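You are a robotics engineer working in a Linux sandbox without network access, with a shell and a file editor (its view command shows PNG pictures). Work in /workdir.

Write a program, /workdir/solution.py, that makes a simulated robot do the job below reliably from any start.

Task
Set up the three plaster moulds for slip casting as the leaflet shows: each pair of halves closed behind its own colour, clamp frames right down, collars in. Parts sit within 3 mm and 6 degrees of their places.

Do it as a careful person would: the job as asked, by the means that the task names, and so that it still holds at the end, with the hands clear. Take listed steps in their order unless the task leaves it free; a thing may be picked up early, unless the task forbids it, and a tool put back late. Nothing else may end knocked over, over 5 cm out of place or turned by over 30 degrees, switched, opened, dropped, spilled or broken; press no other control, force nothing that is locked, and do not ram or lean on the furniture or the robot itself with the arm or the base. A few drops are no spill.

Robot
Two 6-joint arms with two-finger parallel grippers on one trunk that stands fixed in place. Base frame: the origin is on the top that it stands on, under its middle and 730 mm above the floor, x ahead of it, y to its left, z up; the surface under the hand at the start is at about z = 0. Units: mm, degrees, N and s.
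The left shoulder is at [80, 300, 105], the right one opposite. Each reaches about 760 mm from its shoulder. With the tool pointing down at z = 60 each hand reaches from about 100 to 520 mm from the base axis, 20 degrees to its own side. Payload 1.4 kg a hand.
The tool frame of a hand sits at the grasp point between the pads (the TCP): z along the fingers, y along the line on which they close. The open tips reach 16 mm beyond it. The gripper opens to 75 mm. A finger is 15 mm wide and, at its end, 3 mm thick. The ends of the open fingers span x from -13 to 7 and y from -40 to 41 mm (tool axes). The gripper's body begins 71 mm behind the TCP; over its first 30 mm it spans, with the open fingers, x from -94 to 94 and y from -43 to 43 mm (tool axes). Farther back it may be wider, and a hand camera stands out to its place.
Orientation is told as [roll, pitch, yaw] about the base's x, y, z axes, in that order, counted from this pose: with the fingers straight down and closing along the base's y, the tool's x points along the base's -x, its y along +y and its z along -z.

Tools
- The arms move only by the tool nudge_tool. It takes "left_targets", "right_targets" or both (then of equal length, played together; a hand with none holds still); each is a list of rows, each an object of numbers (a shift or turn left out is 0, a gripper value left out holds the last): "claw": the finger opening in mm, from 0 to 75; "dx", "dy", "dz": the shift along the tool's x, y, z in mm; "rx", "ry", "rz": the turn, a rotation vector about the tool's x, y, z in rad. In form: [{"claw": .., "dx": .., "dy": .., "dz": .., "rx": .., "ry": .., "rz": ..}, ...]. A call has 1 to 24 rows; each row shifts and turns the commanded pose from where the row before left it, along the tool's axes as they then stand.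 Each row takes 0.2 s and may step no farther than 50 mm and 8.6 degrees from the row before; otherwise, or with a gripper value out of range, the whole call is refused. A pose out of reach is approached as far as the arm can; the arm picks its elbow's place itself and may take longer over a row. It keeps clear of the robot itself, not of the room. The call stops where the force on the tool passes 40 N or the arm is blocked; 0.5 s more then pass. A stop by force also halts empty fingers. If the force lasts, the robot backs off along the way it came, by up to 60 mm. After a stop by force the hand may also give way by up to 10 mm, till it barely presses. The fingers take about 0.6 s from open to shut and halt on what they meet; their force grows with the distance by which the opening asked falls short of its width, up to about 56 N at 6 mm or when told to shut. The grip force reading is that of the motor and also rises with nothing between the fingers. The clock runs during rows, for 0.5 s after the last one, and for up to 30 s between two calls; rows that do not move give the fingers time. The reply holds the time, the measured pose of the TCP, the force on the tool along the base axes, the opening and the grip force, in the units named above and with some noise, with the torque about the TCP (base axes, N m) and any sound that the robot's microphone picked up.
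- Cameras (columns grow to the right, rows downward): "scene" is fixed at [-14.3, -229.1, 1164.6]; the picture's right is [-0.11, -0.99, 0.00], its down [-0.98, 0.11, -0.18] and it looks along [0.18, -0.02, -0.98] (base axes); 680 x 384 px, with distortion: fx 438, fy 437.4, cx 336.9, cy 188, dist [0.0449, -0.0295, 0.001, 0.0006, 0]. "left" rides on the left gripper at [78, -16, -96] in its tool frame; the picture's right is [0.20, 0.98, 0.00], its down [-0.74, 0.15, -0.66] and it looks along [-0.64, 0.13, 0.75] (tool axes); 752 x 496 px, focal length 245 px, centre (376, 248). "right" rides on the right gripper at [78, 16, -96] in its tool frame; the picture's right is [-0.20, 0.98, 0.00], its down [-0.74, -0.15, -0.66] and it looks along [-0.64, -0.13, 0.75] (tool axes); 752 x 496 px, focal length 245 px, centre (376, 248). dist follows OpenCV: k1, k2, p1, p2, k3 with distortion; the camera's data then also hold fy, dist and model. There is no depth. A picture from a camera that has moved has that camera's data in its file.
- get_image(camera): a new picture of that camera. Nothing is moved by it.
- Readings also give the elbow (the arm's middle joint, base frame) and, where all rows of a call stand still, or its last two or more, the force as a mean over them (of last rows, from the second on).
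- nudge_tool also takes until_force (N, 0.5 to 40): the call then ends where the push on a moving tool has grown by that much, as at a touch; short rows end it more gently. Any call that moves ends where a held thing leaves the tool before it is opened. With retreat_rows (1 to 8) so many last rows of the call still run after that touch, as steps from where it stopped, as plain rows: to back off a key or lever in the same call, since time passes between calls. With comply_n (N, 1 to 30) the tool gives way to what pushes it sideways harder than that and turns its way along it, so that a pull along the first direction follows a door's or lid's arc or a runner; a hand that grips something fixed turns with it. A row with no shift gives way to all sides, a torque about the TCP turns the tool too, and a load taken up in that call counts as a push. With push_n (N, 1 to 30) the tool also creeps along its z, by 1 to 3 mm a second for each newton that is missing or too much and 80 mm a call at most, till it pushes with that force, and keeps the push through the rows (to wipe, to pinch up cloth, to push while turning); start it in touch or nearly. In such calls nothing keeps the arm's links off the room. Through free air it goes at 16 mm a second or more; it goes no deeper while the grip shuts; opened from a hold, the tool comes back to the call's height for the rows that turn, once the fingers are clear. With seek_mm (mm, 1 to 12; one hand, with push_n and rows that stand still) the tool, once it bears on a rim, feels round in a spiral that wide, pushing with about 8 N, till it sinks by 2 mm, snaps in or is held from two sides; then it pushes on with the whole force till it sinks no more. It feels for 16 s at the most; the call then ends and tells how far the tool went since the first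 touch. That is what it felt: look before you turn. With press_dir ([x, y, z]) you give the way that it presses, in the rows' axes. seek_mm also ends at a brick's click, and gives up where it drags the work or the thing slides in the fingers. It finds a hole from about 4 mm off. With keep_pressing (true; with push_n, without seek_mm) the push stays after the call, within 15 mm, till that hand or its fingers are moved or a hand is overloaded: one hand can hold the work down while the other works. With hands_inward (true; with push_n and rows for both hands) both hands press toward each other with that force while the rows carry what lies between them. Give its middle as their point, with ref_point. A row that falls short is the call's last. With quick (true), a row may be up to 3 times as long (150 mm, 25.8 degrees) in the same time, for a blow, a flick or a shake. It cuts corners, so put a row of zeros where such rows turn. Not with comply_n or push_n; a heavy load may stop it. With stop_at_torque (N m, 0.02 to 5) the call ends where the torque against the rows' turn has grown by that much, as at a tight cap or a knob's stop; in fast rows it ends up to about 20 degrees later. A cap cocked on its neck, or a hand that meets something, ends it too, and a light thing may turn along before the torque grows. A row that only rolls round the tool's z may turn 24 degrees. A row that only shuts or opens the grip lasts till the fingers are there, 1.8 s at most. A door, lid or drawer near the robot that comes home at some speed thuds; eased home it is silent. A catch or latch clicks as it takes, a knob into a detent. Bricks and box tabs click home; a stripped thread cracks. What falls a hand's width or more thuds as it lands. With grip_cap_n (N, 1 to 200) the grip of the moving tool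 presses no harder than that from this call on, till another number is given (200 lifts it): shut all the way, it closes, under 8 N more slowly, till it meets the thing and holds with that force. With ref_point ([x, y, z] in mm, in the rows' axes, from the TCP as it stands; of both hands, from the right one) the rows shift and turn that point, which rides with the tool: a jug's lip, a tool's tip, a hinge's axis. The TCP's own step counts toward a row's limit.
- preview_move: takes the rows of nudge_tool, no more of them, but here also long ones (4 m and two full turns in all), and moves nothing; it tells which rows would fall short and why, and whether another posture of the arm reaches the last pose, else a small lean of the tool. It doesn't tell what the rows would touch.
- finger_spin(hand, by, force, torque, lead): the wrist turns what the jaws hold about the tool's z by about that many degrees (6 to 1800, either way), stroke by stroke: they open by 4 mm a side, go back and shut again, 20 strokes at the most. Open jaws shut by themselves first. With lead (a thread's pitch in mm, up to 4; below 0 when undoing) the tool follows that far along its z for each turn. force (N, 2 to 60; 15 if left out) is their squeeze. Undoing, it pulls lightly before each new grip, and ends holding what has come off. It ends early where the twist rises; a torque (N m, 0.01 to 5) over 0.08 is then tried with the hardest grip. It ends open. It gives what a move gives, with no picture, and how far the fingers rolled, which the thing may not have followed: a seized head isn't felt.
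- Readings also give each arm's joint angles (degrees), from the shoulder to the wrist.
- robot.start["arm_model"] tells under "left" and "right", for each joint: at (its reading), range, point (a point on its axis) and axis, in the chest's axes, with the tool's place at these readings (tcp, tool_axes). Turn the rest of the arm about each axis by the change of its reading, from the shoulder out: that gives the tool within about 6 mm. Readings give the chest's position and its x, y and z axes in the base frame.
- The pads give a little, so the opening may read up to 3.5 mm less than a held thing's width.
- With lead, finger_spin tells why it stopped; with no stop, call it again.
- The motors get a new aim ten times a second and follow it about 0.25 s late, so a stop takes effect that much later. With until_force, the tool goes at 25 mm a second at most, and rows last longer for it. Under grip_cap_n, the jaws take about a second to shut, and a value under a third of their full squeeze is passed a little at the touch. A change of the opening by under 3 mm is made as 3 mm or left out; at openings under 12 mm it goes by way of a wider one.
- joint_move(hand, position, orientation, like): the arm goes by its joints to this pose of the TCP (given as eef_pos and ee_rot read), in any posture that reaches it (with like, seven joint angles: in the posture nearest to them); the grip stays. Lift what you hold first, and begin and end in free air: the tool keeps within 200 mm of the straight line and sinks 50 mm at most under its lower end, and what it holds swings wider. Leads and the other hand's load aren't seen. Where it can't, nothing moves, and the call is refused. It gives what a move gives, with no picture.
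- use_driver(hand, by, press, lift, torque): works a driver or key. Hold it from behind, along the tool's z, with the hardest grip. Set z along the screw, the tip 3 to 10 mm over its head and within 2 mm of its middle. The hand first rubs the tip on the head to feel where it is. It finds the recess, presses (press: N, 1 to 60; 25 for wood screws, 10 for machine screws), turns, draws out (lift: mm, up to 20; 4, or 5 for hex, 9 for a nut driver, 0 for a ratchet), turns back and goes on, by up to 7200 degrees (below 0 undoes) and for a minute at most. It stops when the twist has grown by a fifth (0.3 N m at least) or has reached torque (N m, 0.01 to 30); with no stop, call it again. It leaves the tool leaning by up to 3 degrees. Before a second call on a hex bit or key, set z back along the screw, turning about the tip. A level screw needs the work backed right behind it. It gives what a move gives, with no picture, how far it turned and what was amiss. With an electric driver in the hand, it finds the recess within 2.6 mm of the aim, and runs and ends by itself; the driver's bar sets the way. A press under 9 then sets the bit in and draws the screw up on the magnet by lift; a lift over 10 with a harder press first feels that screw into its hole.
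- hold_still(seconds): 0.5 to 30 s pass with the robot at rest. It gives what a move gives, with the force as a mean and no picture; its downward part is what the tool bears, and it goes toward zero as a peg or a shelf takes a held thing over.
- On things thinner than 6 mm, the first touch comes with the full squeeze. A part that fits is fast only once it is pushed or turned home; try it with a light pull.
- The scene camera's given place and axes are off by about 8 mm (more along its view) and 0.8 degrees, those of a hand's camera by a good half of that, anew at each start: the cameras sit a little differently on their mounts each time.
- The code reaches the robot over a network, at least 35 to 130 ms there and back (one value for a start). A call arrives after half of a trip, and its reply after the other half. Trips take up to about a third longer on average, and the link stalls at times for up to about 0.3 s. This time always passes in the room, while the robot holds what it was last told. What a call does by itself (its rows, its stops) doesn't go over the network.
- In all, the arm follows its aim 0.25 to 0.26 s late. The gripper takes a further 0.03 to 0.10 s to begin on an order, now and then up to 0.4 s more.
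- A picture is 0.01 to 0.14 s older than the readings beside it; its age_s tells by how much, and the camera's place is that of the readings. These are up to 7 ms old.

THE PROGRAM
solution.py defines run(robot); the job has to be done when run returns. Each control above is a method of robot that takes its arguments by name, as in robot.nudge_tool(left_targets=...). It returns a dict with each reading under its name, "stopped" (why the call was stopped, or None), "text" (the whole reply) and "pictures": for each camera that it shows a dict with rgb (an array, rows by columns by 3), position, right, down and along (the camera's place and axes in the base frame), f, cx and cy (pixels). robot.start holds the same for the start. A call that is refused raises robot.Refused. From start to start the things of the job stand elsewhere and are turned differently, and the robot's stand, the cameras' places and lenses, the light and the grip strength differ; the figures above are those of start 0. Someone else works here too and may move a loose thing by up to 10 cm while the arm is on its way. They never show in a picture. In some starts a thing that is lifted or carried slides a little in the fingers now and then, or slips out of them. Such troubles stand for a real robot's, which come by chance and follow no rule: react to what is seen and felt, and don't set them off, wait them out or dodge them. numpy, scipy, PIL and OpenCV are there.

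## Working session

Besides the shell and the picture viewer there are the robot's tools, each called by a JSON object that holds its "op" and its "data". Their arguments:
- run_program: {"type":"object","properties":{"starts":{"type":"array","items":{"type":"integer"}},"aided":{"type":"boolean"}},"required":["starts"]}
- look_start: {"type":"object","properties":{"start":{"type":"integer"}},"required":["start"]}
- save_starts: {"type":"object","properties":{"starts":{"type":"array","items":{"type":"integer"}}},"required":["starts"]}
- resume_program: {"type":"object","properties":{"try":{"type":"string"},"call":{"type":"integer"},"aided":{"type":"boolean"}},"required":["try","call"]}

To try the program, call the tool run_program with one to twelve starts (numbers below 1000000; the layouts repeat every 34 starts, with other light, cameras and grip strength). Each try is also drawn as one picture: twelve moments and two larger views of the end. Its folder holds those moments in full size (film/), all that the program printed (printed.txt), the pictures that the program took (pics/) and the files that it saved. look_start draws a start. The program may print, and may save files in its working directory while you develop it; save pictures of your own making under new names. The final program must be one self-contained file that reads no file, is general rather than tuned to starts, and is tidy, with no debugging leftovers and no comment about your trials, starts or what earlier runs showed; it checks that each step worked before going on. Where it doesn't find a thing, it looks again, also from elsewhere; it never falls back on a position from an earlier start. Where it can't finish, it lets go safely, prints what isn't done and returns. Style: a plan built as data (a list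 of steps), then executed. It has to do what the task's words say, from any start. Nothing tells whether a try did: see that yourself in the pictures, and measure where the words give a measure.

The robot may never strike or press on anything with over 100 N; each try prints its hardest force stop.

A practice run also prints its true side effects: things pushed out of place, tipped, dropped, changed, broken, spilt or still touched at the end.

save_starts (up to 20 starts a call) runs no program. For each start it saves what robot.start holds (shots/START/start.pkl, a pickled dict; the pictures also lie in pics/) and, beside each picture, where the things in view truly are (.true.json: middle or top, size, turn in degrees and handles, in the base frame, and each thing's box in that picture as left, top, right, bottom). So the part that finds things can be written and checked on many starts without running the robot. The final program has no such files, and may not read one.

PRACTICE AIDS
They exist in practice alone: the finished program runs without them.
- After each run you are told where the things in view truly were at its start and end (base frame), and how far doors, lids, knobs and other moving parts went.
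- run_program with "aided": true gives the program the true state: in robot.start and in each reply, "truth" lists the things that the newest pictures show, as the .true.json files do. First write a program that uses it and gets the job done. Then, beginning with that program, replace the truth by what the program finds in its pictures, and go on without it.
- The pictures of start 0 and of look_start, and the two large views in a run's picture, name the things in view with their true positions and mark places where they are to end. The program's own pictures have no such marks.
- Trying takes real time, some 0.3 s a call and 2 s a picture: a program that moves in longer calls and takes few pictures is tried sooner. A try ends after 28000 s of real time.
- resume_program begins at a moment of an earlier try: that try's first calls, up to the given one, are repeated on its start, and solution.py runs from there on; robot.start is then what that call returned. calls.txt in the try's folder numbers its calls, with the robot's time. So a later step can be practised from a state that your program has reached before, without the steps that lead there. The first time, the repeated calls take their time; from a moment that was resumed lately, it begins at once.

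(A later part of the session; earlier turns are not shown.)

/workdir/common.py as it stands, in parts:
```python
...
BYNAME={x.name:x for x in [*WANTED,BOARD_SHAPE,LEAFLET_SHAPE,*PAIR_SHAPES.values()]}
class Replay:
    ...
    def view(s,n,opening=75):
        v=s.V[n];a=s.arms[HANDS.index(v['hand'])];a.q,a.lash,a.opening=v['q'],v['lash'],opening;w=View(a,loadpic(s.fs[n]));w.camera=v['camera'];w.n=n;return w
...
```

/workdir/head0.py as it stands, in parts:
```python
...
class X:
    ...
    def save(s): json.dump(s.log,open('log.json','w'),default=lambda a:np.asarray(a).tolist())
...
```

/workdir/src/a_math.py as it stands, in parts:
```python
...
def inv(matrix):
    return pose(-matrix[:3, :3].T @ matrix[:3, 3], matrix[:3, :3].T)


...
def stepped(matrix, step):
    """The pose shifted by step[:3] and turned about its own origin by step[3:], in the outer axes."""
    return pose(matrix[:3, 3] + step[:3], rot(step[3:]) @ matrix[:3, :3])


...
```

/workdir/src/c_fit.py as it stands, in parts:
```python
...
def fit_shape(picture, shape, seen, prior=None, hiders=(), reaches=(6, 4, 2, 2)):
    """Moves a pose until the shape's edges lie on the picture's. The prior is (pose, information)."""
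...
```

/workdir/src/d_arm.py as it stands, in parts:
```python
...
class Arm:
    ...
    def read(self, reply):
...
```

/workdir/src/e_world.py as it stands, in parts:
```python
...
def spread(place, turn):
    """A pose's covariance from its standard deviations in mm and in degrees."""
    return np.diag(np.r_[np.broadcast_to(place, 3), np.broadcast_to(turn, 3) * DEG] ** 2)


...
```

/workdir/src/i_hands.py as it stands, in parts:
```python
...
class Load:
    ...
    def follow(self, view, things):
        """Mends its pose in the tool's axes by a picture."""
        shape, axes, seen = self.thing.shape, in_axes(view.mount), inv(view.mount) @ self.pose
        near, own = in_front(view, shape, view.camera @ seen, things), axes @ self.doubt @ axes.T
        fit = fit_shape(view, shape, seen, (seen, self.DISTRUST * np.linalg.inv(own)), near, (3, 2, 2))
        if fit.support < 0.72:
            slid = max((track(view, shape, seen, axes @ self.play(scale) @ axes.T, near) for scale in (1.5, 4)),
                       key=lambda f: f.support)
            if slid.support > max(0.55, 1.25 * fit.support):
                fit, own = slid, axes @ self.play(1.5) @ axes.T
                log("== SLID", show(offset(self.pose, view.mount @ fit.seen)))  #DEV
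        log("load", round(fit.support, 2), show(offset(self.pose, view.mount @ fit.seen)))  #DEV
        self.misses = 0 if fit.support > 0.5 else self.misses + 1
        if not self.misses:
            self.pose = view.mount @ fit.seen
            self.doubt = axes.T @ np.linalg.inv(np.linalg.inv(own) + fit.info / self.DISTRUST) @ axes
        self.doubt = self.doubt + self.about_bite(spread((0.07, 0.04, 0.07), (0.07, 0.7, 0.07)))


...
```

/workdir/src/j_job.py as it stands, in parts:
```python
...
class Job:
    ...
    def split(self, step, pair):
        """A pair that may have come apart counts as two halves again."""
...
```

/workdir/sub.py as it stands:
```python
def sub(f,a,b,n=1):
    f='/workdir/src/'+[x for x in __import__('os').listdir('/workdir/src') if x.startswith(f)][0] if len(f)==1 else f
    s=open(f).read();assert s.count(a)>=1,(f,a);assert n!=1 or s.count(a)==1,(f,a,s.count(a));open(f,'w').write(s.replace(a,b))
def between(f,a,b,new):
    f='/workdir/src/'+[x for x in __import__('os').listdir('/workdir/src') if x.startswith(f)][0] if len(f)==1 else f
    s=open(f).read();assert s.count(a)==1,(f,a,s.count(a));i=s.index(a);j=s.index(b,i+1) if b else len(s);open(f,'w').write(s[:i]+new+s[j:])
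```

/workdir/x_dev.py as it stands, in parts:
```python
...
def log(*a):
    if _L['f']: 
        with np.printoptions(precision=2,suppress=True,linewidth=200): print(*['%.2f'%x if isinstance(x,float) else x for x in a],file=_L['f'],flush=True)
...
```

```bash
cd /workdir && for s in 236 237 238 246 256; do echo "#### $s"; grep -n "== TROUBLE\|== LOST\|== UNDO\|== PUT\|== SPLIT" runs/023_start$s/log.txt | cut -c1-110; done; cat x_cap.py x_one.py x_short.py; sed -n 1,12p runs/017_start102/calls.txt; grep -n "left the tool" runs/017_start102/calls.txt runs/023_start238/calls.txt | cut -c1-200
```

```text
#### 236
52:== TROUBLE the foot slipped out
54:== LOST foot [272. 118.  56.]
967:== TROUBLE the red half is not where it was
979:== UNDO left half of the red mould
981:== LOST red half [177. -50.  61.]
1184:== TROUBLE the red half is not where it was
1196:== UNDO left half of the red mould
1198:== LOST red half [178. -50.  61.]
1641:== TROUBLE what the fingers hold does not look like the frame
1643:== PUT AWAY [256. 168.   9.]
1676:== LOST frame [258. 168.  17.]
#### 237
203:== TROUBLE the foot of the red mould does not go in
205:== PUT AWAY [368.   0.   9.]
232:== LOST foot [372.   0.  21.]
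#### 238
581:== TROUBLE the red half slipped out
583:== LOST red half [197. -36. 143.]
702:== TROUBLE the blue half is not where it was
714:== UNDO left half of the blue mould
716:== LOST blue half [ 120. -162.   73.]
787:== TROUBLE the fingers don't get down beside the blue half
811:== TROUBLE the left arm was stopped: out of reach
1434:== TROUBLE the collar slipped out
1435:== LOST collar [ 387. -126.  192.]
#### 246
113:== TROUBLE the foot slipped out
115:== LOST foot [221. -59.  59.]
303:== TROUBLE the foot is not where it was
305:== LOST foot [474. 203.  46.]
#### 256
201:== TROUBLE the foot is not where it was
203:== LOST foot [117. 473.  28.]
535:== TROUBLE the green half slipped out
536:== LOST green half [338. 461. 189.]
657:== UNDO left half of the green mould
803:== TROUBLE there is no free way
805:== PUT AWAY [217.  37.   9.]
828:== LOST blue half [230.  28.  44.]
1326:== TROUBLE the frame is not where it was
1328:== LOST frame [443. -37.  18.]
1605:== TROUBLE the collar is not where it was
1607:== LOST collar [427. 596.  22.]
1611:== TROUBLE the left arm was stopped: out of reach
1613:== LOST collar [427. 596.  22.]
CAP=1900
CAP=650
_stock=Job.take_stock
def _one(self):
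    _stock(self)
    far={c:min(norm(apply(self.bed.pose,(x,0,0))[:2]-b) for b in ((0,0),(60,300),(60,-300))) for c,x in POCKETS.items()}
    c=min(far,key=far.get) if min(far.values())<165 else list(POCKETS)[int(self.bed.pose[0,3]*1000)%3]
    self.stages=[[s for s in st if s.colour==c] for st in self.stages]
Job.take_stock=_one
_steps=leaflet_steps
def leaflet_steps(): return _steps()[:1]
1 2.3 s nudge_tool
2 2.5 s get_image
3 2.6 s get_image
4 5.7 s nudge_tool
5 5.8 s get_image
6 6.0 s get_image
7 11.0 s nudge_tool
8 11.2 s get_image
9 11.3 s get_image
10 13.8 s nudge_tool
11 13.9 s get_image
12 14.1 s get_image
```

```bash
cd /workdir && sed -n '955,982p;1176,1198p' runs/023_start236/log.txt | grep -v "  drive" | cut -c1-200; echo; sed -n '690,716p' runs/023_start238/log.txt | grep -v "  drive" | cut -c1-200; echo;  sed -n '1622,1643p' runs/023_start236/log.txt | grep -v "  drive" | cut -c1-200
```

```text
look 209 blue :78 bed:91 board:82 red:85 green:80 red:27 foot:63
confirm 0.78 2.35
== RESULT closed pair of the blue mould [0.1 1.4 0.4 0.8 -0.2 -1.0] []
== DO closed pair of the red mould right True 0.30 [189. -40.  61.] 10 50
travel left [array([268.,  15., 170.]), array([251., 491., 205.]), array([251., 491., 205.])]
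travel right [array([ 247., -495.,  206.]), array([197., -44., 152.]), array([197., -44., 152.])]
look 210 red:42 red:85 bed:94 board:95 blue :87 foot:71 green:82
confirm 0.86 1.38
confirm 0.43 -0.34
== TROUBLE the red half is not where it was
travel right [array([197., -46., 197.]), array([205., -49., 160.]), array([205., -49., 160.])]
look 211 bed:89 red:89 board:97 foot:80 blue :87 green:64
travel right [array([205., -48., 157.]), array([ 251., -491.,  205.]), array([ 251., -491.,  205.])]
travel left [array([249., 492., 204.]), array([ 205., -103.,  168.]), array([ 205., -103.,  168.])]
look 212 bed:92 red:85 board:96 foot:95 frame:78 frame:81
== SEEN foot of the red mould [0.6 0.8 -0.7 0.3 0.6 -0.3] [0.8, 0.95]
== SEEN left half of the red mould [0.1 0.6 0.0 0.2 0.1 -0.2] []
== UNDO left half of the red mould
== SEEN right half of the red mould [2.9 2.0 0.3 0.2 -0.3 -0.2] [0.9, 0.86]
== LOST red half [177. -50.  61.]
travel left [array([ 203., -104.,  169.]), array([ 205., -103.,  168.]), array([ 205., -103.,  168.])]
travel right [array([207., -28., 124.]), array([ 251., -491.,  205.]), array([ 251., -491.,  205.])]
== risk right [189. -40.  84.] [ 0. -0. -1.] 0
== DO closed pair of the red mould right True 0.30 [189. -40.  61.] 0 50
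travel right [array([ 250., -493.,  206.]), array([196., -43., 152.]), array([196., -43., 152.])]
look 252 red:40 red:85 bed:91 board:94 blue :87 foot:63 green:85
confirm 0.40 -0.43
== TROUBLE the red half is not where it was
travel right [array([192., -45., 195.]), array([205., -49., 160.]), array([205., -49., 160.])]
look 253 bed:91 red:89 board:96 foot:82 blue :81 green:63
travel right [array([208., -50., 161.]), array([ 251., -491.,  205.]), array([ 251., -491.,  205.])]
travel left [array([247., 491., 202.]), array([ 205., -103.,  168.]), array([ 205., -103.,  168.])]
look 254 bed:89 red:85 board:94 foot:87 frame:77 frame:83
== SEEN foot of the red mould [0.5 0.9 -0.6 0.2 0.6 -0.3] [0.83, 0.88]
== SEEN left half of the red mould [-1.8 0.7 -0.1 0.1 0.2 0.6] []
== UNDO left half of the red mould
== SEEN right half of the red mould [0.9 0.7 0.4 0.1 -0.2 1.3] [0.89, 0.85]
== LOST red half [178. -50.  61.]

== RESULT right half of the red mould [3.9 0.1 0.5 -0.0 0.4 1.2] ['[1.4 0.0 0.1 -0.2 0.1 1.1]']
travel right [array([ 192., -181.,  124.]), array([ 251., -491.,  205.]), array([ 251., -491.,  205.])]
== risk right [ 206. -179.   88.] [ 0.1  0.2 -1. ] 0
== risk right [ 209. -179.   88.] [ 0.1  0.2 -1. ] 0
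== risk left [ 104. -155.  106.] [-0.  -0.3 -0.9] 0
== risk right [   1. -142.   90.] [ 0.1  0.2 -1. ] 0
== DO closed pair of the blue mould left True 1.20 [ 106. -159.   72.] 20 50
travel left [array([250., 492., 210.]), array([  96., -153.,  177.]), array([  96., -153.,  177.])]
look 150 blue:78 blue:40 bed:93 board:96 green:89 green:89 red:82
confirm 0.41 0.19
== TROUBLE the blue half is not where it was
travel left [array([  89., -155.,  215.]), array([251., 491., 205.]), array([251., 491., 205.])]
travel right [array([ 249., -492.,  204.]), array([ 143., -129.,  168.]), array([ 143., -129.,  168.])]
look 151 bed:45 blue:76 board:94 red:99 foot:19 green:81 green:82
travel right [array([ 143., -130.,  168.]), array([ 123., -119.,  163.]), array([ 123., -119.,  163.])]
look 152 bed:85 blue:84 board:76 red:74
== SEEN foot of the blue mould [0.3 0.4 -0.6 -0.2 0.2 -0.3] [0.2]
== SEEN left half of the blue mould [-0.1 -0.6 0.2 -0.1 -0.0 -0.3] []
== UNDO left half of the blue mould
== SEEN right half of the blue mould [3.0 -0.2 0.3 -0.3 -0.4 1.5] [0.76, 0.85]
== LOST blue half [ 120. -162.   73.]

== SLID [6.4 -0.1 4.2 0.1 15.6 -0.1]
load 0.85 [6.4 -0.1 4.2 0.1 15.6 -0.1]
look 339 green:89 board:97 blue :69 colla:83
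sinking 0 [1.6 1.7 5.9 9.7 -12.2 0.0]
centring 0.00 [2.9 1.6 5.9 9.7 -12.3 -0.2]
steer [2.9 1.6 6.6 9.7 -12.3 -0.2] [  1.85 -13.25  24.72 -26.57   4.96  -1.01] 
load 0.00 [0.0 0.0 -0.0 0.0 -0.0 -0.0]
look 340 
centring 0.00 [2.9 2.9 -1.2 0.6 -0.6 -0.2]
steer [2.9 2.9 -0.5 0.6 -0.6 -0.2] [ 0.    0.4   0.   -1.69  0.37 -0.06] 2.50
load 0.00 [0.0 0.0 -0.0 0.0 -0.0 -0.0]
look 341 
centring 2.50 [2.8 2.7 -0.8 0.6 -0.6 -0.3]
steer [2.8 2.7 -0.1 0.6 -0.6 -0.3] [ 0.    0.34  0.   -2.26  0.51 -0.1 ] 5.00
load 0.00 [0.0 0.0 -0.0 0.0 -0.0 -0.0]
look 342 
== TROUBLE what the fingers hold does not look like the frame
== PUT AWAY [256. 168.   9.]
```

```bash
cd /workdir && export OMP_NUM_THREADS=1 OPENBLAS_NUM_THREADS=1 && python vw.py 023_start236 210,252,338,339 85 4 && cp v/a.png v/b.png && python vw.py 023_start238 149,150,151,152 85 4 && python - <<'E'
from PIL import Image
a,b=Image.open('/workdir/v/b.png'),Image.open('/workdir/v/a.png');m=Image.new('RGB',(1400,700));m.paste(a,(0,0));m.paste(b,(0,350));m.save('/workdir/v/a.png')
E
sed -n '1596,1625p' runs/023_start236/log.txt | cut -c1-170
```

```text
  drive r 5 t1268.2 F [ 1  2 -1] w56.9 behind [-0.1 -1.   0.2  0.7  0.5  0.6] h [-1 -1  1  1  1  1] 
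load 0.83 [0.0 0.0 0.0 0.0 -0.0 -0.0]
look 334 bed:94 green:78 board:91 blue :72 colla:77 colla:82
aligned [-0.5 0.8 0.0 -0.6 -0.4 0.1]
dip 7.90
  drive r 6 t1270.3 F [-2 -1  0] w56.9 behind [-0.1  1.6  0.7  0.6  0.5  0.6] h [-1  1  1  1  1  1] 
load 0.82 [0.0 0.0 -0.0 -0.0 0.1 0.0]
look 335 bed:89 green:86 board:83 blue :73 colla:84 colla:83
sinking 0 [0.1 1.1 -19.7 -0.2 -0.7 0.1]
steer [-0.1 1.1 -3.0 -0.2 -0.7 0.1] [ 0.    0.4   0.   -0.2  -0.22  0.02] 
  drive r 5 t1272.2 F [-3 -4 -1] w56.9 behind [-0.1  1.1  0.7 -0.8 -0.6  0.5] h [-1  1  1 -1 -1  1] 
load 0.81 [0.0 0.0 -0.0 -0.0 0.0 0.0]
look 336 bed:88 green:88 board:83 blue :72 colla:82 colla:84
sinking 0 [0.3 0.9 -14.7 0.2 -1.2 0.1]
steer [0.2 0.9 -8.0 0.2 -1.2 0.1] [ 0.    1.01  0.   -0.27 -0.15 -0.04] 
  drive r 5 t1274.3 F [-1  0  2] w56.9 behind [-0.1  1.7  0.8 -0.5 -0.6  0.5] h [-1  1  1 -1 -1  1] 
load 0.82 [0.0 -0.0 -0.0 0.0 0.1 0.0]
look 337 bed:94 green:89 board:98 blue :70 colla:84
sinking 0 [-0.3 -0.8 -10.1 0.2 -1.5 0.0]
steer [-0.3 -0.8 -8.0 0.2 -1.5 0.0] [ 0.43 -1.41  4.38 -4.    1.14 -0.14] 
  drive r 5 t1276.2 F [2 2 2] w56.9 behind [ 0.5 -1.3  1.1 -0.9  0.8  0.5] h [ 1 -1  1 -1  1  1] 
load 0.76 [-0.0 0.0 0.0 -0.0 -0.1 -0.0]
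look 338 green:85 board:98 blue :69 colla:80 colla:83
sinking 0 [-1.4 0.4 -3.5 -0.4 -0.1 0.2]
steer [-1.4 0.4 -6.0 -0.4 -0.1 0.2] [ 0.    0.71  0.    0.05 -0.46 -0.04] 
  drive r 6 t1278.4 F [-1 -1  2] w56.9 behind [ 0.4  1.7  1.  -0.6 -0.6  0.5] h [ 1  1  1 -1 -1  1] 
== SLID [6.4 -0.1 4.2 0.1 15.6 -0.1]
load 0.85 [6.4 -0.1 4.2 0.1 15.6 -0.1]
look 339 green:89 board:97 blue :69 colla:83
sinking 0 [1.6 1.7 5.9 9.7 -12.2 0.0]
```

View /workdir/v/a.png

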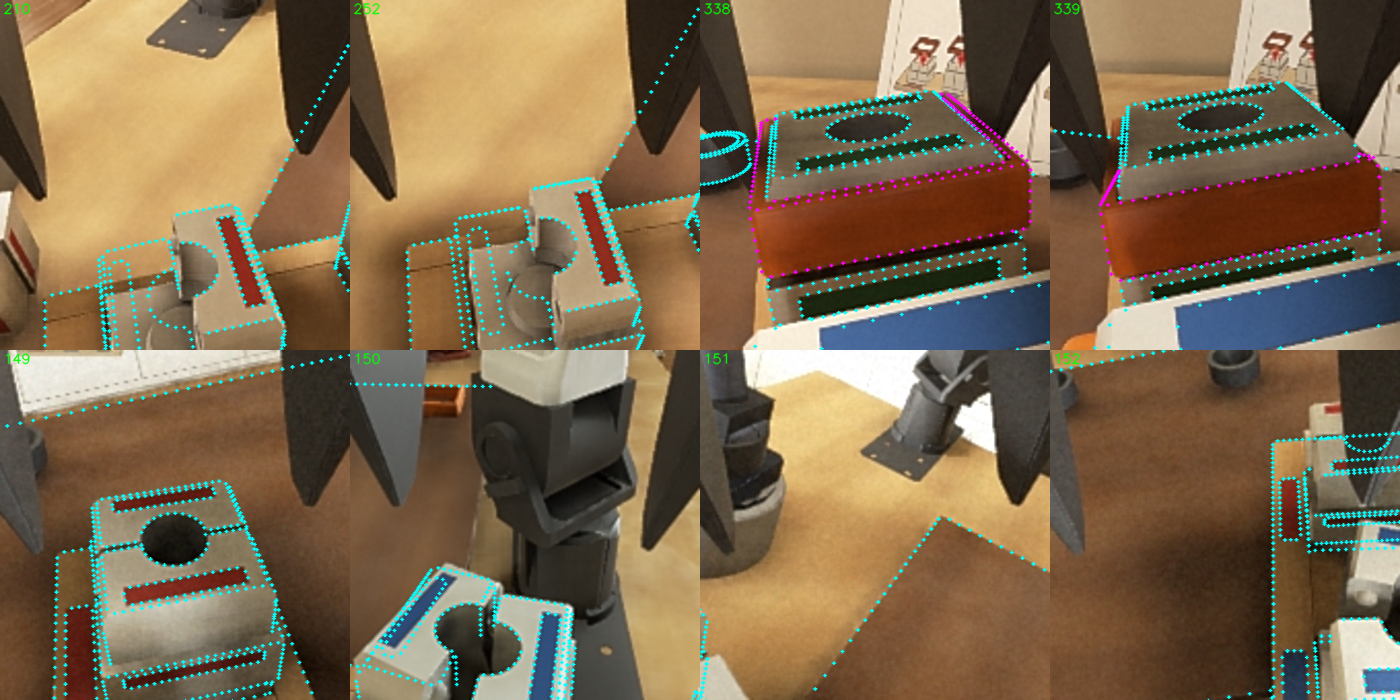

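```bash
cd /workdir && export OMP_NUM_THREADS=1 OPENBLAS_NUM_THREADS=1 && cat > t_slid.py <<'E'
import sys
exec(open('/workdir/common.py').read())
for run in sorted(os.path.basename(r) for p in sys.argv[1:] for r in glob.glob(f'/workdir/runs/{p}*')):
    L=open(f'/workdir/runs/{run}/log.txt').read().splitlines();R=None
    for i,l in enumerate(L):
        if l.startswith('== SLID'):
            R=R or Replay(run)
            n=int(next(x for x in L[i:] if x.startswith('look ')).split()[1]);rec=R.V[n]
            if not rec['load']: continue
            name,T=rec['load'][0];shape=BYNAME[name];step=np.array([float(x) for x in l[9:-1].split()])/[1,1,1,57.3,57.3,57.3]
            w=float(next(x for x in L[i::-1] if x.startswith('  drive')).split(' w')[1].split()[0])
            v=R.view(n,w);P=stepped(v.mount@T,-step);seen=inv(v.mount)@P
            near=[(BYNAME[f[0]],f[4]) for f in rec['fits'] if f[0]!='board']
            a=fit_shape(v,shape,seen,(seen,np.linalg.inv(spread(0.3,0.5))),near,(3,2,2));b=fit_shape(v,shape,T,(T,np.linalg.inv(spread(0.3,0.5))),near,(2,))
            nxt=[x.split()[1] for x in L[i+2:i+16] if x.startswith('load')][:3]
            print(run[:3],run[9:],n,name,l[8:],'sup %.2f %.2f'%(a.support,b.support),'found x%.2f'%(b.found.sum()/max(1,a.found.sum())),nxt,flush=True)
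E
python t_slid.py 021 022 023
```

```text
021 170 173 frame [-1.2 -0.0 -2.2 -0.2 0.2 -0.1] sup 0.50 0.80 found x1.56 ['0.79', '0.84', '0.74']
021 170 222 collar [-1.2 -0.2 -1.7 0.0 -0.2 -0.0] sup 0.22 0.92 found x4.06 ['0.87', '0.89', '0.88']
021 172 201 frame [-1.2 0.3 -1.9 -0.7 0.4 0.1] sup 0.55 0.80 found x1.39 ['0.78', '0.78', '0.79']
021 172 229 frame [1.9 0.2 1.8 -0.3 4.5 0.0] sup 0.68 0.85 found x1.23 ['0.78', '0.75']
021 172 269 collar [-1.1 -0.0 0.1 0.1 -4.0 -0.0] sup 0.70 0.87 found x1.22 ['0.85', '0.83', '0.81']
021 173 124 red half [1.6 0.0 2.9 -0.1 0.3 0.1] sup 0.28 0.96 found x3.68 ['0.94', '0.93', '0.93']
021 173 125 red half [-0.1 -0.1 -0.1 0.0 3.8 -0.0] sup 0.75 0.93 found x1.21 ['0.93', '0.93']
021 173 210 frame [-2.8 0.4 -2.6 -0.1 -0.3 0.1] sup 0.39 0.80 found x1.96 ['0.76', '0.78', '0.78']
021 176 94 foot [1.8 -0.0 -2.0 -0.0 4.5 0.4] sup 0.62 0.86 found x1.56 ['0.91', '0.89']
021 176 136 blue half [-1.2 -0.1 0.7 0.0 -2.3 0.0] sup 0.54 0.85 found x1.82 ['0.88', '0.90']
021 176 191 green half [-2.1 -0.1 -1.4 -0.0 -0.3 -0.1] sup 0.44 0.85 found x1.90 ['0.76', '0.77']
021 176 192 green half [3.1 -0.1 1.2 0.2 3.0 0.0] sup 0.43 0.80 found x1.87 ['0.77', '0.72']
021 177 141 green half [0.9 -0.0 3.6 0.0 0.2 -0.0] sup 0.55 0.87 found x1.62 ['0.84', '0.83']
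021 177 220 frame [1.6 -0.0 1.8 0.0 4.3 0.0] sup 0.81 0.89 found x1.04 ['0.84']
021 177 268 collar [0.9 -0.0 2.6 0.1 0.3 -0.0] sup 0.22 0.85 found x3.98 ['0.93', '0.95', '0.92']
021 178 35 foot [1.1 0.1 5.8 0.1 -2.9 0.2] sup 0.25 0.86 found x3.57 ['0.86', '0.86', '0.87']
021 178 86 green half [3.2 0.3 0.9 -0.3 1.6 -0.1] sup 0.51 0.66 found x1.40 ['0.88', '0.92']
021 178 87 green half [-4.7 -0.2 1.1 0.2 -5.0 0.3] sup 0.64 0.89 found x1.34 ['0.92', '0.93', '0.92']
021 178 202 frame [1.8 -0.0 1.2 -0.1 4.0 -0.1] sup 0.70 0.84 found x1.15 ['0.79']
021 179 115 green half [-1.4 -0.1 -1.8 0.1 -0.2 -0.1] sup 0.61 0.89 found x1.43 ['0.85', '0.85']
021 179 205 frame [2.3 0.1 5.5 0.2 0.9 -0.0] sup 0.25 0.86 found x3.74 ['0.75', '0.79', '0.83']
021 181 171 green half [2.1 0.1 1.1 -0.1 0.2 0.4] sup 0.40 0.83 found x2.10 ['0.87', '0.90', '0.88']
021 188 68 foot [0.4 -0.0 -0.9 0.0 2.1 0.0] sup 0.84 0.86 found x1.03 ['0.73', '0.89']
021 188 70 foot [1.1 -0.0 0.2 0.1 3.4 -0.1] sup 0.77 0.89 found x1.15 ['0.86', '0.80']
021 188 73 foot [1.0 0.0 -0.6 -0.1 4.1 -0.0] sup 0.74 0.87 found x1.15 ['0.83', '0.84', '0.83']
021 188 80 foot [1.0 0.2 -1.0 -0.3 5.9 -0.2] sup 0.47 0.81 found x2.13 ['0.78', '0.83']
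021 188 82 foot [0.7 -0.0 -0.6 -0.1 3.8 0.0] sup 0.67 0.83 found x1.52 ['0.81', '0.74']
021 188 88 foot [0.9 0.1 -1.0 -0.1 3.2 -0.0] sup 0.72 0.80 found x1.10 ['0.82', '0.84', '0.83']
021 188 228 green half [-2.0 -0.0 -1.0 -0.5 -0.3 0.0] sup 0.35 0.72 found x2.04 ['0.74', '0.76', '0.83']
021 188 314 frame [1.8 -0.1 1.8 0.4 4.3 -0.2] sup 0.74 0.86 found x1.08 ['0.81', '0.82']
021 188 332 frame [1.4 -0.0 1.6 0.1 3.4 -0.2] sup 0.77 0.93 found x1.14 ['0.82', '0.81']
021 190 136 red half [1.7 1.4 0.1 -0.4 0.0 1.3] sup 0.75 0.84 found x1.13 ['0.94', '0.95', '0.95']
021 190 260 frame [2.0 0.2 1.8 -0.0 5.2 -0.3] sup 0.70 0.86 found x1.17 ['0.68', '0.81']
021 196 291 frame [1.4 -0.0 0.5 -0.2 4.2 -0.3] sup 0.84 0.89 found x1.60 ['0.88', '0.76']
021 196 292 frame [-3.7 0.7 1.3 -0.1 -11.3 -0.1] sup 0.74 0.82 found x0.78 ['0.76', '0.80']
022 216 104 red half [1.4 -0.0 1.7 -0.2 0.8 0.0] sup 0.43 0.87 found x2.07 ['0.71', '0.81']
022 219 195 frame [1.7 -0.0 2.1 -0.1 5.6 0.3] sup 0.69 0.85 found x1.21 ['0.81']
022 219 207 frame [2.7 -0.9 -0.4 -0.3 3.9 0.0] sup 0.67 0.86 found x1.19 ['0.87', '0.84']
022 219 251 frame [0.7 -0.1 1.1 0.3 1.3 0.1] sup 0.68 0.78 found x1.05 ['0.69', '0.76']
022 220 47 foot [-0.3 0.1 3.9 -0.1 -1.7 0.0] sup 0.26 0.90 found x3.62 ['0.89', '0.88', '0.84']
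022 220 81 blue half [-1.6 0.1 3.1 -0.0 -2.8 -0.0] sup 0.48 0.84 found x1.81 ['0.84', '0.83']
022 220 160 green half [-2.9 -0.1 2.1 0.0 -4.9 -0.0] sup 0.34 0.92 found x2.57 ['0.89', '0.92']
022 220 251 frame [2.2 0.1 2.4 -0.0 6.0 0.1] sup 0.72 0.88 found x1.16 []
022 220 310 collar [-2.6 -0.1 -1.9 -0.1 -0.2 0.0] sup 0.28 0.92 found x3.29 ['0.85', '0.83', '0.82']
022 221 135 blue half [-0.9 0.0 3.3 0.1 -1.9 -0.3] sup 0.13 0.97 found x14.87 ['0.97', '0.97']
022 221 183 green half [-1.0 -0.1 -2.1 -0.1 0.4 -0.2] sup 0.32 0.95 found x2.64 ['0.96', '0.95', '0.94']
022 221 196 green half [-1.5 0.1 3.5 -0.1 -2.3 -0.1] sup 0.28 0.87 found x3.08 ['0.82', '0.86']
022 221 231 frame [1.5 0.5 5.1 -1.0 -2.0 -0.6] sup 0.28 0.78 found x2.78 ['0.75', '0.75', '0.76']
022 221 250 frame [-1.6 -0.2 -1.6 -0.8 -0.2 0.4] sup 0.48 0.77 found x1.55 ['0.81', '0.79', '0.81']
022 221 251 frame [0.8 -0.1 6.4 1.1 -0.5 -0.1] sup 0.25 0.81 found x3.44 ['0.79', '0.81', '0.77']
022 221 256 frame [1.6 0.0 2.5 0.0 5.2 -0.4] sup 0.73 0.90 found x1.16 ['0.73', '0.80']
022 221 280 frame [0.0 -0.2 2.1 0.1 -2.2 0.1] sup 0.50 0.72 found x1.48 ['0.79', '0.72']
022 223 335 frame [2.4 0.1 1.8 -0.1 5.7 -0.1] sup 0.74 0.91 found x1.16 ['0.73', '0.74']
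022 225 164 green half [-0.7 -0.1 3.5 0.1 -4.0 0.0] sup 0.50 0.84 found x1.75 ['0.84', '0.85']
022 225 201 green pair [-1.7 0.5 -0.4 -0.8 0.7 -0.1] sup 0.65 0.76 found x1.13 ['0.80', '0.81', '0.77']
022 225 213 frame [-1.5 -0.3 -1.8 -0.4 0.4 0.2] sup 0.47 0.83 found x1.73 ['0.86', '0.85', '0.86']
022 225 214 frame [0.7 -0.2 2.4 0.5 0.2 -0.1] sup 0.63 0.86 found x1.44 ['0.85', '0.86', '0.86']
022 225 247 frame [-2.3 0.2 -1.8 -0.2 -0.2 -0.3] sup 0.32 0.81 found x2.41 ['0.82', '0.84', '0.83']
022 227 40 foot [-0.8 -0.1 5.1 0.2 -3.9 -0.1] sup 0.28 0.86 found x3.16 ['0.89', '0.90', '0.90']
022 227 53 foot [-0.3 -0.0 2.5 0.1 -2.1 0.2] sup 0.74 0.84 found x1.14 ['0.85', '0.84', '0.83']
022 227 64 green half [0.7 -0.1 5.6 0.5 -0.0 0.2] sup 0.44 0.83 found x1.95 ['0.81', '0.81']
022 227 102 red half [0.6 -0.0 3.8 0.0 1.1 0.1] sup 0.59 0.87 found x1.52 ['0.84', '0.86']
022 227 126 blue half [0.3 0.0 4.3 0.0 -0.4 0.2] sup 0.42 0.76 found x1.90 ['0.77', '0.79']
022 227 212 frame [0.4 -0.0 4.4 0.0 -2.1 -0.0] sup 0.27 0.76 found x2.91 ['0.78', '0.68']
022 227 292 collar [-1.2 0.0 3.0 0.1 -3.0 -0.0] sup 0.56 0.72 found x1.27 ['0.69', '0.67', '0.72']
022 228 191 frame [1.4 -0.0 2.0 0.1 4.1 -0.0] sup 0.64 0.79 found x1.19 ['0.73', '0.81']
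022 229 76 blue half [-0.8 0.1 4.0 -0.1 -2.1 0.1] sup 0.53 0.83 found x1.62 ['0.81', '0.82']
022 229 91 red half [-0.7 -0.0 0.6 0.0 -3.3 -0.2] sup 0.40 0.87 found x2.20 ['0.84', '0.80']
022 229 131 green half [0.3 -0.5 1.5 0.2 -4.3 0.3] sup 0.31 0.82 found x2.81 ['0.84', '0.82', '0.85']
022 234 103 red half [-1.3 0.1 -3.8 -0.1 -0.3 -0.0] sup 0.34 0.92 found x2.59 ['0.88', '0.89', '0.89']
022 234 156 blue half [-4.1 -0.2 -7.5 0.3 -4.5 0.1] sup 0.57 0.82 found x1.59 ['0.82', '0.82', '0.82']
022 234 226 frame [0.4 -0.1 0.2 0.1 -1.2 0.1] sup 0.68 0.79 found x1.08 []
022 234 233 frame [-2.3 0.2 -1.0 -0.3 -0.3 -0.3] sup 0.32 0.79 found x2.33 ['0.83', '0.81', '0.82']
022 235 255 frame [3.5 0.0 3.2 0.1 8.5 -0.2] sup 0.78 0.89 found x0.79 ['0.77', '0.78']
023 236 156 green half [2.2 0.0 5.3 0.0 1.2 0.0] sup 0.42 0.89 found x2.24 ['0.89', '0.88']
023 236 164 green half [0.4 0.2 3.7 -0.2 -0.2 -0.1] sup 0.44 0.83 found x1.92 ['0.87', '0.88']
023 236 223 red half [-0.2 0.1 2.7 0.0 -0.0 0.0] sup 0.74 0.80 found x1.11 ['0.78', '0.77']
023 236 237 red half [-3.6 -0.3 -2.2 0.3 -6.3 -0.1] sup 0.69 0.87 found x0.99 ['0.87', '0.87', '0.87']
023 236 319 frame [1.3 -0.3 3.8 -0.1 4.2 -0.2] sup 0.64 0.85 found x1.22 ['0.69', '0.79']
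023 236 339 frame [6.4 -0.1 4.2 0.1 15.6 -0.1] sup 0.60 0.84 found x0.94 ['0.00', '0.00']
023 236 365 frame [1.7 -0.1 2.1 0.1 4.8 0.3] sup 0.70 0.86 found x0.95 ['0.78', '0.79']
023 236 380 frame [2.0 0.1 0.8 0.7 1.0 -0.2] sup 0.37 0.78 found x2.12 ['0.82', '0.78', '0.82']
023 236 397 collar [-1.2 0.1 -1.8 0.1 0.1 -0.0] sup 0.25 0.84 found x3.28 ['0.81', '0.76', '0.73']
023 237 185 green half [0.5 -0.1 -2.6 0.2 0.4 -0.1] sup 0.46 0.92 found x2.01 ['0.71', '0.71']
023 237 186 green half [0.3 0.0 2.8 0.0 0.4 -0.1] sup 0.63 0.71 found x1.13 ['0.71', '0.73']
023 237 199 red half [-0.5 -0.0 2.6 0.0 -2.6 0.0] sup 0.57 0.96 found x1.70 ['0.95', '0.94']
023 237 306 frame [-1.5 0.4 -1.8 -0.4 -0.5 0.1] sup 0.33 0.81 found x2.42 ['0.78', '0.81', '0.81']
023 237 319 frame [0.4 -0.0 5.5 0.0 -1.9 0.3] sup 0.21 0.78 found x3.83 ['0.80', '0.79', '0.79']
023 237 332 frame [1.3 -0.1 1.4 0.0 3.6 0.4] sup 0.73 0.85 found x1.14 ['0.81']
023 237 351 collar [-0.5 -0.0 3.8 0.1 2.2 -0.0] sup 0.59 0.88 found x1.55 ['0.88', '0.89', '0.92']
023 238 26 foot [-1.0 -0.0 5.3 0.0 -1.8 0.1] sup 0.24 0.85 found x3.67 ['0.92', '0.92', '0.88']
023 238 56 blue half [0.3 0.0 2.2 -0.0 0.1 -0.1] sup 0.75 0.82 found x1.09 ['0.80', '0.81']
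023 238 115 blue half [-0.9 -0.1 5.1 0.1 -1.2 -0.1] sup 0.48 0.75 found x1.55 ['0.82', '0.82']
023 238 248 frame [0.0 0.3 2.5 -0.2 -1.4 -0.2] sup 0.57 0.87 found x1.54 ['0.92', '0.92', '0.91']
023 238 265 frame [0.3 0.2 5.3 -0.2 -1.4 -0.3] sup 0.19 0.84 found x4.59 ['0.84', '0.81']
023 238 302 collar [-4.4 -0.3 -0.7 0.1 -4.6 -0.0] sup 0.26 0.64 found x2.37 ['0.59', '0.59', '0.62']
023 239 64 foot [0.3 -0.1 3.3 0.2 -1.6 0.1] sup 0.18 0.85 found x4.68 ['0.87', '0.89']
023 239 88 blue half [-1.5 0.8 -1.2 -1.1 -0.2 0.3] sup 0.59 0.89 found x1.48 ['0.90', '0.90']
023 239 134 red half [1.7 -0.1 1.7 0.5 0.6 -0.1] sup 0.37 0.81 found x2.23 ['0.84', '0.79']
023 239 154 green half [1.7 -0.1 4.7 0.2 0.0 0.1] sup 0.42 0.91 found x2.17 ['0.89', '0.91']
023 239 196 frame [0.5 0.2 2.1 -0.4 -0.6 -0.2] sup 0.49 0.77 found x1.61 ['0.78', '0.77', '0.71']
023 241 189 frame [2.8 -0.0 2.4 0.1 0.8 -0.3] sup 0.22 0.84 found x3.89 ['0.78', '0.83', '0.83']
023 241 284 collar [-1.0 -0.4 -2.5 0.7 0.1 -0.1] sup 0.29 0.91 found x3.07 ['0.92', '0.90', '0.88']
023 246 108 red half [-3.1 -0.1 0.8 0.0 -6.9 -0.3] sup 0.54 0.82 found x1.46 ['0.85', '0.89']
023 246 225 frame [1.7 -0.1 2.2 0.1 4.9 -0.0] sup 0.73 0.92 found x1.18 ['0.81', '0.83']
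023 246 235 frame [0.7 -0.1 4.4 -0.1 -0.7 0.1] sup 0.20 0.80 found x4.09 ['0.79', '0.78', '0.77']
023 248 26 foot [-0.5 -0.0 1.5 -0.0 -2.2 -0.1] sup 0.82 0.88 found x1.07 ['0.88', '0.89', '0.86']
023 248 79 red half [-0.5 -0.0 -0.1 0.1 -2.6 -0.0] sup 0.58 0.94 found x1.59 ['0.88', '0.90']
023 250 130 blue half [-1.1 -0.5 -2.1 0.5 -0.3 -0.2] sup 0.48 0.88 found x1.79 ['0.74', '0.74']
023 250 140 green half [-1.0 -0.0 26.7 0.1 -0.6 -0.4] sup 0.17 0.87 found x6.19 ['0.86', '0.87', '0.87']
023 250 153 green half [0.2 0.1 5.5 -0.1 0.6 -0.3] sup 0.48 0.85 found x1.84 ['0.85', '0.85']
023 250 190 frame [-1.6 0.1 -2.0 -0.2 0.1 0.1] sup 0.38 0.80 found x2.08 ['0.79', '0.78']
023 250 191 frame [0.4 -0.0 4.4 -0.5 0.0 -0.4] sup 0.22 0.79 found x3.67 ['0.78', '0.73']
023 250 218 frame [0.1 0.1 4.3 -0.4 -1.4 -0.4] sup 0.34 0.80 found x2.38 ['0.88', '0.81']
023 250 263 collar [0.7 -0.0 0.5 -0.1 -2.4 0.0] sup 0.80 0.84 found x1.04 ['0.87', '0.85', '0.89']
023 252 126 green half [1.1 -0.3 2.9 0.7 0.9 -0.1] sup 0.28 0.86 found x3.14 ['0.87', '0.82']
023 252 277 collar [-1.4 -0.1 -2.6 0.0 0.0 -0.0] sup 0.39 0.79 found x2.00 ['0.82', '0.76', '0.75']
023 256 52 foot [-1.7 0.2 0.4 -0.3 -4.1 -0.1] sup 0.65 0.89 found x1.63 ['0.87', '0.86', '0.86']
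023 256 167 red half [-2.5 -0.3 -1.4 -0.2 -6.5 0.1] sup 0.68 0.74 found x0.59 ['0.81', '0.77', '0.80']
023 256 293 frame [0.1 -0.2 2.3 0.0 -0.9 -0.2] sup 0.52 0.79 found x1.57 ['0.82', '0.71']
023 256 363 collar [1.6 -0.1 4.2 -0.0 2.2 0.0] sup 0.12 0.85 found x7.57 ['0.71', '0.72', '0.78']
023 266 168 green half [-1.3 -0.0 2.4 -0.0 -2.1 -0.0] sup 0.45 0.79 found x1.74 ['0.68', '0.71']
023 266 258 frame [1.4 0.1 1.6 -0.0 3.7 -0.2] sup 0.71 0.90 found x1.24 ['0.79', '0.88']
```

```bash
cd /workdir && export OMP_NUM_THREADS=1 OPENBLAS_NUM_THREADS=1 && python - <<'E'
exec(open('/workdir/sub.py').read())
sub('i','''            if slid.support > max(0.55, 1.25 * fit.support):
''','''            if slid.support > max(0.55, 1.25 * fit.support) and (
                    fit.support < 0.5 or slid.found.sum() > 1.27 * fit.found.sum()):      # not just by hiding edges
''')
E
for k in "021_start172 229" "022_start219 195" "022_start220 251" "023_start246 225" "022_start235 255"; do set -- $k; echo "## $k"; grep -v "  drive" runs/$1/log.txt | grep -B6 -A14 "^look $2 " | grep -v "^look\|^travel\|^confirm" | cut -c1-150 | sed '/== DO/,$d'; done; cat fake.py | head -70
```

```text
## 021_start172 229
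load 0.87 [-0.0 0.0 0.0 0.0 0.0 0.0]
sinking 0 [0.1 0.2 -2.0 -0.1 0.0 0.2]
steer [0.1 0.2 -4.5 -0.1 0.0 0.2] [ 0.    0.62  0.   -0.06 -0.08 -0.19] 
== SLID [1.9 0.2 1.8 -0.3 4.5 0.0]
load 0.85 [1.9 0.2 1.8 -0.3 4.5 0.0]
sinking 0 [0.4 1.1 1.1 4.3 0.4 0.0]
centring 0.00 [0.8 2.1 1.1 4.3 0.3 -0.1]
steer [0.8 2.1 1.5 4.3 0.3 -0.1] [-1.31 -2.53  4.63 -5.09 -3.41  0.2 ] 
load 0.78 [0.1 -0.0 -0.1 0.0 0.1 -0.0]
centring 0.00 [1.6 1.1 -0.6 0.7 -0.1 -0.2]
steer [1.6 1.1 -0.2 0.7 -0.1 -0.2] [ 0.    0.    0.   -0.74  0.26  0.1 ] 1.50
load 0.75 [0.1 -0.0 0.0 -0.0 0.2 -0.0]
centring 1.50 [1.7 0.9 -0.7 0.8 -0.0 -0.3]
steer [1.7 0.9 -0.3 0.8 -0.0 -0.3] [ 0.    0.    0.   -1.02  0.51  0.09] 3.00
load 0.73 [0.1 -0.0 0.0 -0.0 0.1 -0.0]
centring 3.00 [1.1 1.0 -0.8 0.9 0.1 -0.3]
## 022_start219 195
load 0.72 [-0.0 -0.0 -0.0 -0.0 -0.2 0.0]
sinking 0 [-0.2 -0.4 -9.7 -1.3 -1.0 0.3]
steer [-0.2 -0.4 -8.0 -1.3 -1.0 0.3] [ 0.21 -1.37  3.24 -3.39  0.45 -0.16] 
== SLID [1.7 -0.0 2.1 -0.1 5.6 0.3]
load 0.86 [1.7 -0.0 2.1 -0.1 5.6 0.3]
sinking 0 [0.0 -0.1 0.5 -4.7 -2.7 0.4]
centring 0.00 [1.7 0.6 0.4 -4.7 -2.7 0.3]
steer [1.7 0.6 1.1 -4.7 -2.7 0.3] [ 1.85 -4.63  4.57 -4.66  2.55  1.  ] 
load 0.81 [-0.2 0.0 0.1 -0.0 -0.4 0.1]
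centring 0.00 [0.4 -0.5 -1.6 0.2 -0.1 0.2]
== RESULT frame of the green mould [-0.3 -0.2 1.3 0.3 0.9 -0.2] ['[-0.2 -0.2 1.0 0.1 -0.1 -0.1]']
## 022_start220 251
load 0.80 [-0.0 0.0 0.0 0.0 -0.0 0.0]
sinking 0 [-0.0 0.0 -6.6 1.9 -0.5 0.0]
steer [-0.0 0.0 -8.0 1.9 -0.5 0.0] [-0.13 -2.23  5.34 -5.02 -0.34 -0.05] 
== SLID [2.2 0.1 2.4 -0.0 6.0 0.1]
load 0.89 [2.2 0.1 2.4 -0.0 6.0 0.1]
sinking 0 [0.0 0.1 2.1 5.4 0.2 -0.1]
centring 0.00 [0.3 0.4 2.1 5.4 0.2 -0.0]
== RESULT frame of the blue mould [0.3 -0.3 -0.4 -0.6 1.1 -1.2] ['[-0.1 0.1 -0.2 0.1 0.3 -0.6]']
## 023_start246 225
load 0.89 [-0.0 -0.0 0.0 -0.0 -0.0 0.0]
sinking 0 [0.2 0.5 -1.2 1.0 -0.5 0.3]
steer [0.2 0.5 -3.7 1.0 -0.5 0.3] [ 0.    0.59  0.   -0.16 -0.14 -0.25] 
== SLID [1.7 -0.1 2.2 0.1 4.9 -0.0]
load 0.91 [1.7 -0.1 2.2 0.1 4.9 -0.0]
sinking 0 [0.2 1.4 2.2 5.9 -1.2 0.3]
centring 0.00 [0.2 2.0 2.2 5.9 -1.2 -0.1]
steer [0.2 2.0 2.9 5.9 -1.2 -0.1] [-1.58 -4.48  6.47 -6.74 -3.84 -0.28] 
load 0.81 [0.2 -0.0 0.0 -0.0 0.3 -0.0]
centring 0.00 [0.4 1.7 -0.0 1.0 -0.4 0.1]
steer [0.4 1.7 0.7 1.0 -0.4 0.1] [ 0.    0.    0.   -0.79 -0.71  0.14] 2.50
load 0.83 [0.1 -0.0 0.0 0.0 0.1 -0.0]
centring 2.50 [0.1 1.3 0.0 0.9 -0.4 -0.0]
steer [0.1 1.3 0.7 0.9 -0.4 -0.0] [ 0.    0.    0.   -1.08 -1.19  0.41] 5.00
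load 0.81 [0.0 -0.0 0.0 0.0 -0.1 -0.0]
centring 5.00 [0.2 -0.7 -0.2 0.2 -0.6 -0.1]
## 022_start235 255
sinking 0 [-1.8 1.5 -1.0 -0.6 -0.7 -0.3]
centring 0.00 [-0.6 1.9 -1.0 -0.6 -0.7 -0.0]
steer [-0.6 1.9 0.7 -0.6 -0.7 -0.0] [ 0.   -0.27  0.    0.37 -0.36  0.17] 
== SLID [3.5 0.0 3.2 0.1 8.5 -0.2]
load 0.89 [3.5 0.0 3.2 0.1 8.5 -0.2]
centring 0.00 [0.9 1.4 3.2 -0.5 -9.2 0.2]
steer [0.9 1.4 4.9 -0.5 -9.2 0.2] [-4.96 -8.56  6.   -4.42 -6.89 -2.42] 
load 0.77 [0.1 -0.0 -0.1 0.0 0.4 0.0]
centring 0.00 [2.2 -0.9 0.0 0.2 -1.3 0.6]
steer [2.2 -0.9 1.7 0.2 -1.3 0.6] [ 0.    0.    0.   -0.49 -0.34 -0.53] 
load 0.78 [0.1 -0.0 -0.0 0.0 0.3 0.0]
centring 0.00 [2.3 -0.9 0.1 0.2 -1.5 0.8]
steer [2.3 -0.9 1.7 0.2 -1.5 0.8] [ 0.    0.    0.   -1.1  -0.58 -0.53] 2.50
load 0.77 [0.1 -0.0 0.0 0.0 0.1 0.0]
# crude offline robot for code-path tests: fake.py start [slip_prob] [move_prob]
import sys
exec(open('/workdir/common.py').read())
COL={'white':(225,222,212),'orange':(225,120,35),'dark':(54,49,45),'wood':(205,175,115),'brown':(140,108,88),'red':(200,45,45),'green':(45,160,70),'blue':(50,90,200)}
class Refused(Exception): pass
class Fake:
    Refused=Refused
    def __init__(s,st,slip=0,move=0):
        r=f'/workdir/runs/009_start{st}';s.start=survey_run(r)[0].start;s.rng=np.random.default_rng(1);s.slip,s.move=slip,move
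        sc=pickle.load(open(f'/workdir/scenes/{st}.pkl','rb'))
        names={x.name:x for x in [*WANTED,BOARD_SHAPE,LEAFLET_SHAPE]}
        s.things=[[names[n],T.copy()] for n,T in sc['things']]
        s.L={h:Linkage(s.start['arm_model'][h],np.array(s.start['chest position'])) for h in HANDS}
        s.q={h:s.L[h].joints(s.start[f'{h}_joint angles']) for h in HANDS};s.cmd={h:s.L[h].tool(s.q[h]) for h in HANDS}
        s.mount={h:Arm(s,h).mount for h in HANDS};s.open={h:75. for h in HANDS};s.held={};s.clock=0
        s.nom={h:inv(s.cmd[h])@Picture(s.start['pictures'][h]).camera for h in HANDS}
        s.w=World([Arm(s,h) for h in HANDS])
    def true(s,h):
        a=s.w.arms[HANDS.index(h)];return s.w.tool(a,s.q[h])
    def reply(s):
        r=dict(stopped=None,text='',clock=s.clock)
        for h in HANDS:
            T=s.L[h].tool(s.q[h]);a=np.zeros(7);a[JOINTS]=(s.q[h]*s.L[h].signs+ZERO)/DEG
            r.update({f'{h}_grip_width':s.open[h],f'{h}_contact_force':[0,0,0],f'{h}_finger_force':0,f'{h}_eef_pos':T[:3,3],f'{h}_joint angles':a,f'{h}_ee_rot':Rotation.from_matrix(T[:3,:3]@TOOL_DOWN).as_euler('xyz',degrees=True)})
        return r
    def nudge_tool(s,**k):
        for h in HANDS:
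            rows=k.get(f'{h}_targets',[]);assert len(rows)<=24
            for row in rows:
                v=np.array([row.get(n,0) for n in('dx','dy','dz','rx','ry','rz')]);assert norm(v[:3])<=50 and norm(v[3:])<=8.6*DEG,v
                s.cmd[h]=s.cmd[h]@pose(v[:3],rot(v[3:]));q=s.L[h].solve(s.cmd[h]);assert s.L[h].room(q)>0,q/DEG
                b=np.array([.27,.97,.85,.58,.63,.52])*DEG*s.w.arms[HANDS.index(h)].burden(q);q0=s.q[h];s.q[h]=np.clip(s.q[h],q-b,q+b)
                T=s.true(h)
                if h in s.held:
                    t,G=s.held[h];bed=next(o[1] for o in s.things if o[0] is BED_SHAPE)
                    for st in sum(_all_steps(),[]):
                        if st.shape is t[0] and norm(((bed@st.place)-T@G)[:2,3])<5:
                            while ((T@G)-bed@st.place)[2,3]<0: s.q[h][1]-=.02*DEG;T=s.true(h)
                    t[1]=T@G
                    if s.rng.random()<s.slip: s.drop(h,True);s.open[h]=0;print('FAKE slip');return dict(s.reply(),stopped='left')
                if 'claw' in row:
                    if row['claw']<5:
                        s.open[h]=0.;t=min(s.things,key=lambda t:norm(apply(t[1],t[0].centre)-T[:3,3]) if t[0].radius<100 else 1e9)
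                        tw=[o for o in s.things if o[0] is t[0] and 'half' in t[0].name and norm(o[1][:3,3]-t[1][:3,3])<8]
                        if len(tw)==2 and abs(T[:3,1]@t[1][:3,0])>.9:
                            bed=next(o[1] for o in s.things if o[0] is BED_SHAPE);tw.sort(key=lambda o:-o[1][:3,0]@bed[:3,0]);t=tw[0];t[1][:3,3]=(t[1][:3,3]+tw[1][1][:3,3])/2
                            t[0]=PAIR_SHAPES[t[0].name.split()[0]];s.things=[o for o in s.things if o is not tw[1]]
                        if norm(apply(t[1],t[0].centre)-T[:3,3])<45:
                            G=inv(T)@t[1]
                            if t[0] is not COLLAR_SHAPE: ax=max([X,-X,Y,-Y],key=lambda a:G[1,:3]@a);c=apply(G,t[0].centre);G=pose(c)@pose(turn=aligning(G[:3,:3]@ax,Y))@pose(-c)@G
                            G[1,3]-=apply(G,t[0].centre)[1];s.held[h]=t,G;s.open[h]=49.3 if 'pair' in t[0].name else np.ptp(apply(G,t[0].outline)[:,1])-2;t[1]=T@G
                    else:
                        s.open[h]=row['claw']
                        if h in s.held: s.drop(h)
        s.clock+=.5+.2*max(len(k.get(f'{h}_targets',[])) for h in HANDS)
        if s.rng.random()<s.move:
            t=s.things[s.rng.integers(len(s.things))]
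            if t[0].radius<100 and t[1][2,3]<15 and not any(t is x[0] for x in s.held.values()):
                for _ in range(30):
                    T=stepped(t[1],np.r_[s.rng.uniform(-70,70,2),0,0,0,s.rng.uniform(-1,1)])
                    if on_board(s.things[0][1],T[:3,3])>40 and all(o is t or o[0] is BOARD_SHAPE or np.linalg.norm(apply(o[1],shape_points(o[0]))[:,:2]-T[:2,3],axis=1).min()>55 for o in s.things): T[2,3]=9+t[1][2,3]-apply(t[1],t[0].outline)[:,2].min();t[1]=T;print('FAKE moved',t[0].name);break
        return s.reply()
    def preview_move(s,**k): return dict(text='every row is in reach')
    def drop(s,h,slip=False):
        t,G=s.held.pop(h);sh,T=t;bed=next(o[1] for o in s.things if o[0] is BED_SHAPE)
        for st in sum(_all_steps(),[]):
            if st.shape is sh and not slip:
                e=min((offset(bed@st.place,T@tw) for tw in sh.twins),key=lambda e:norm(e[3:]))
                if norm(e[:2])<5 and norm(e[3:])<.2: t[1]=stepped(bed@st.place,e*[1,1,0,0,0,1]);return
        up=max(sh.ups,key=lambda a:T[2,:3]@a);T=pose(T[:3,3],aligning(T[:3,:3]@up,Z)@T[:3,:3])
```

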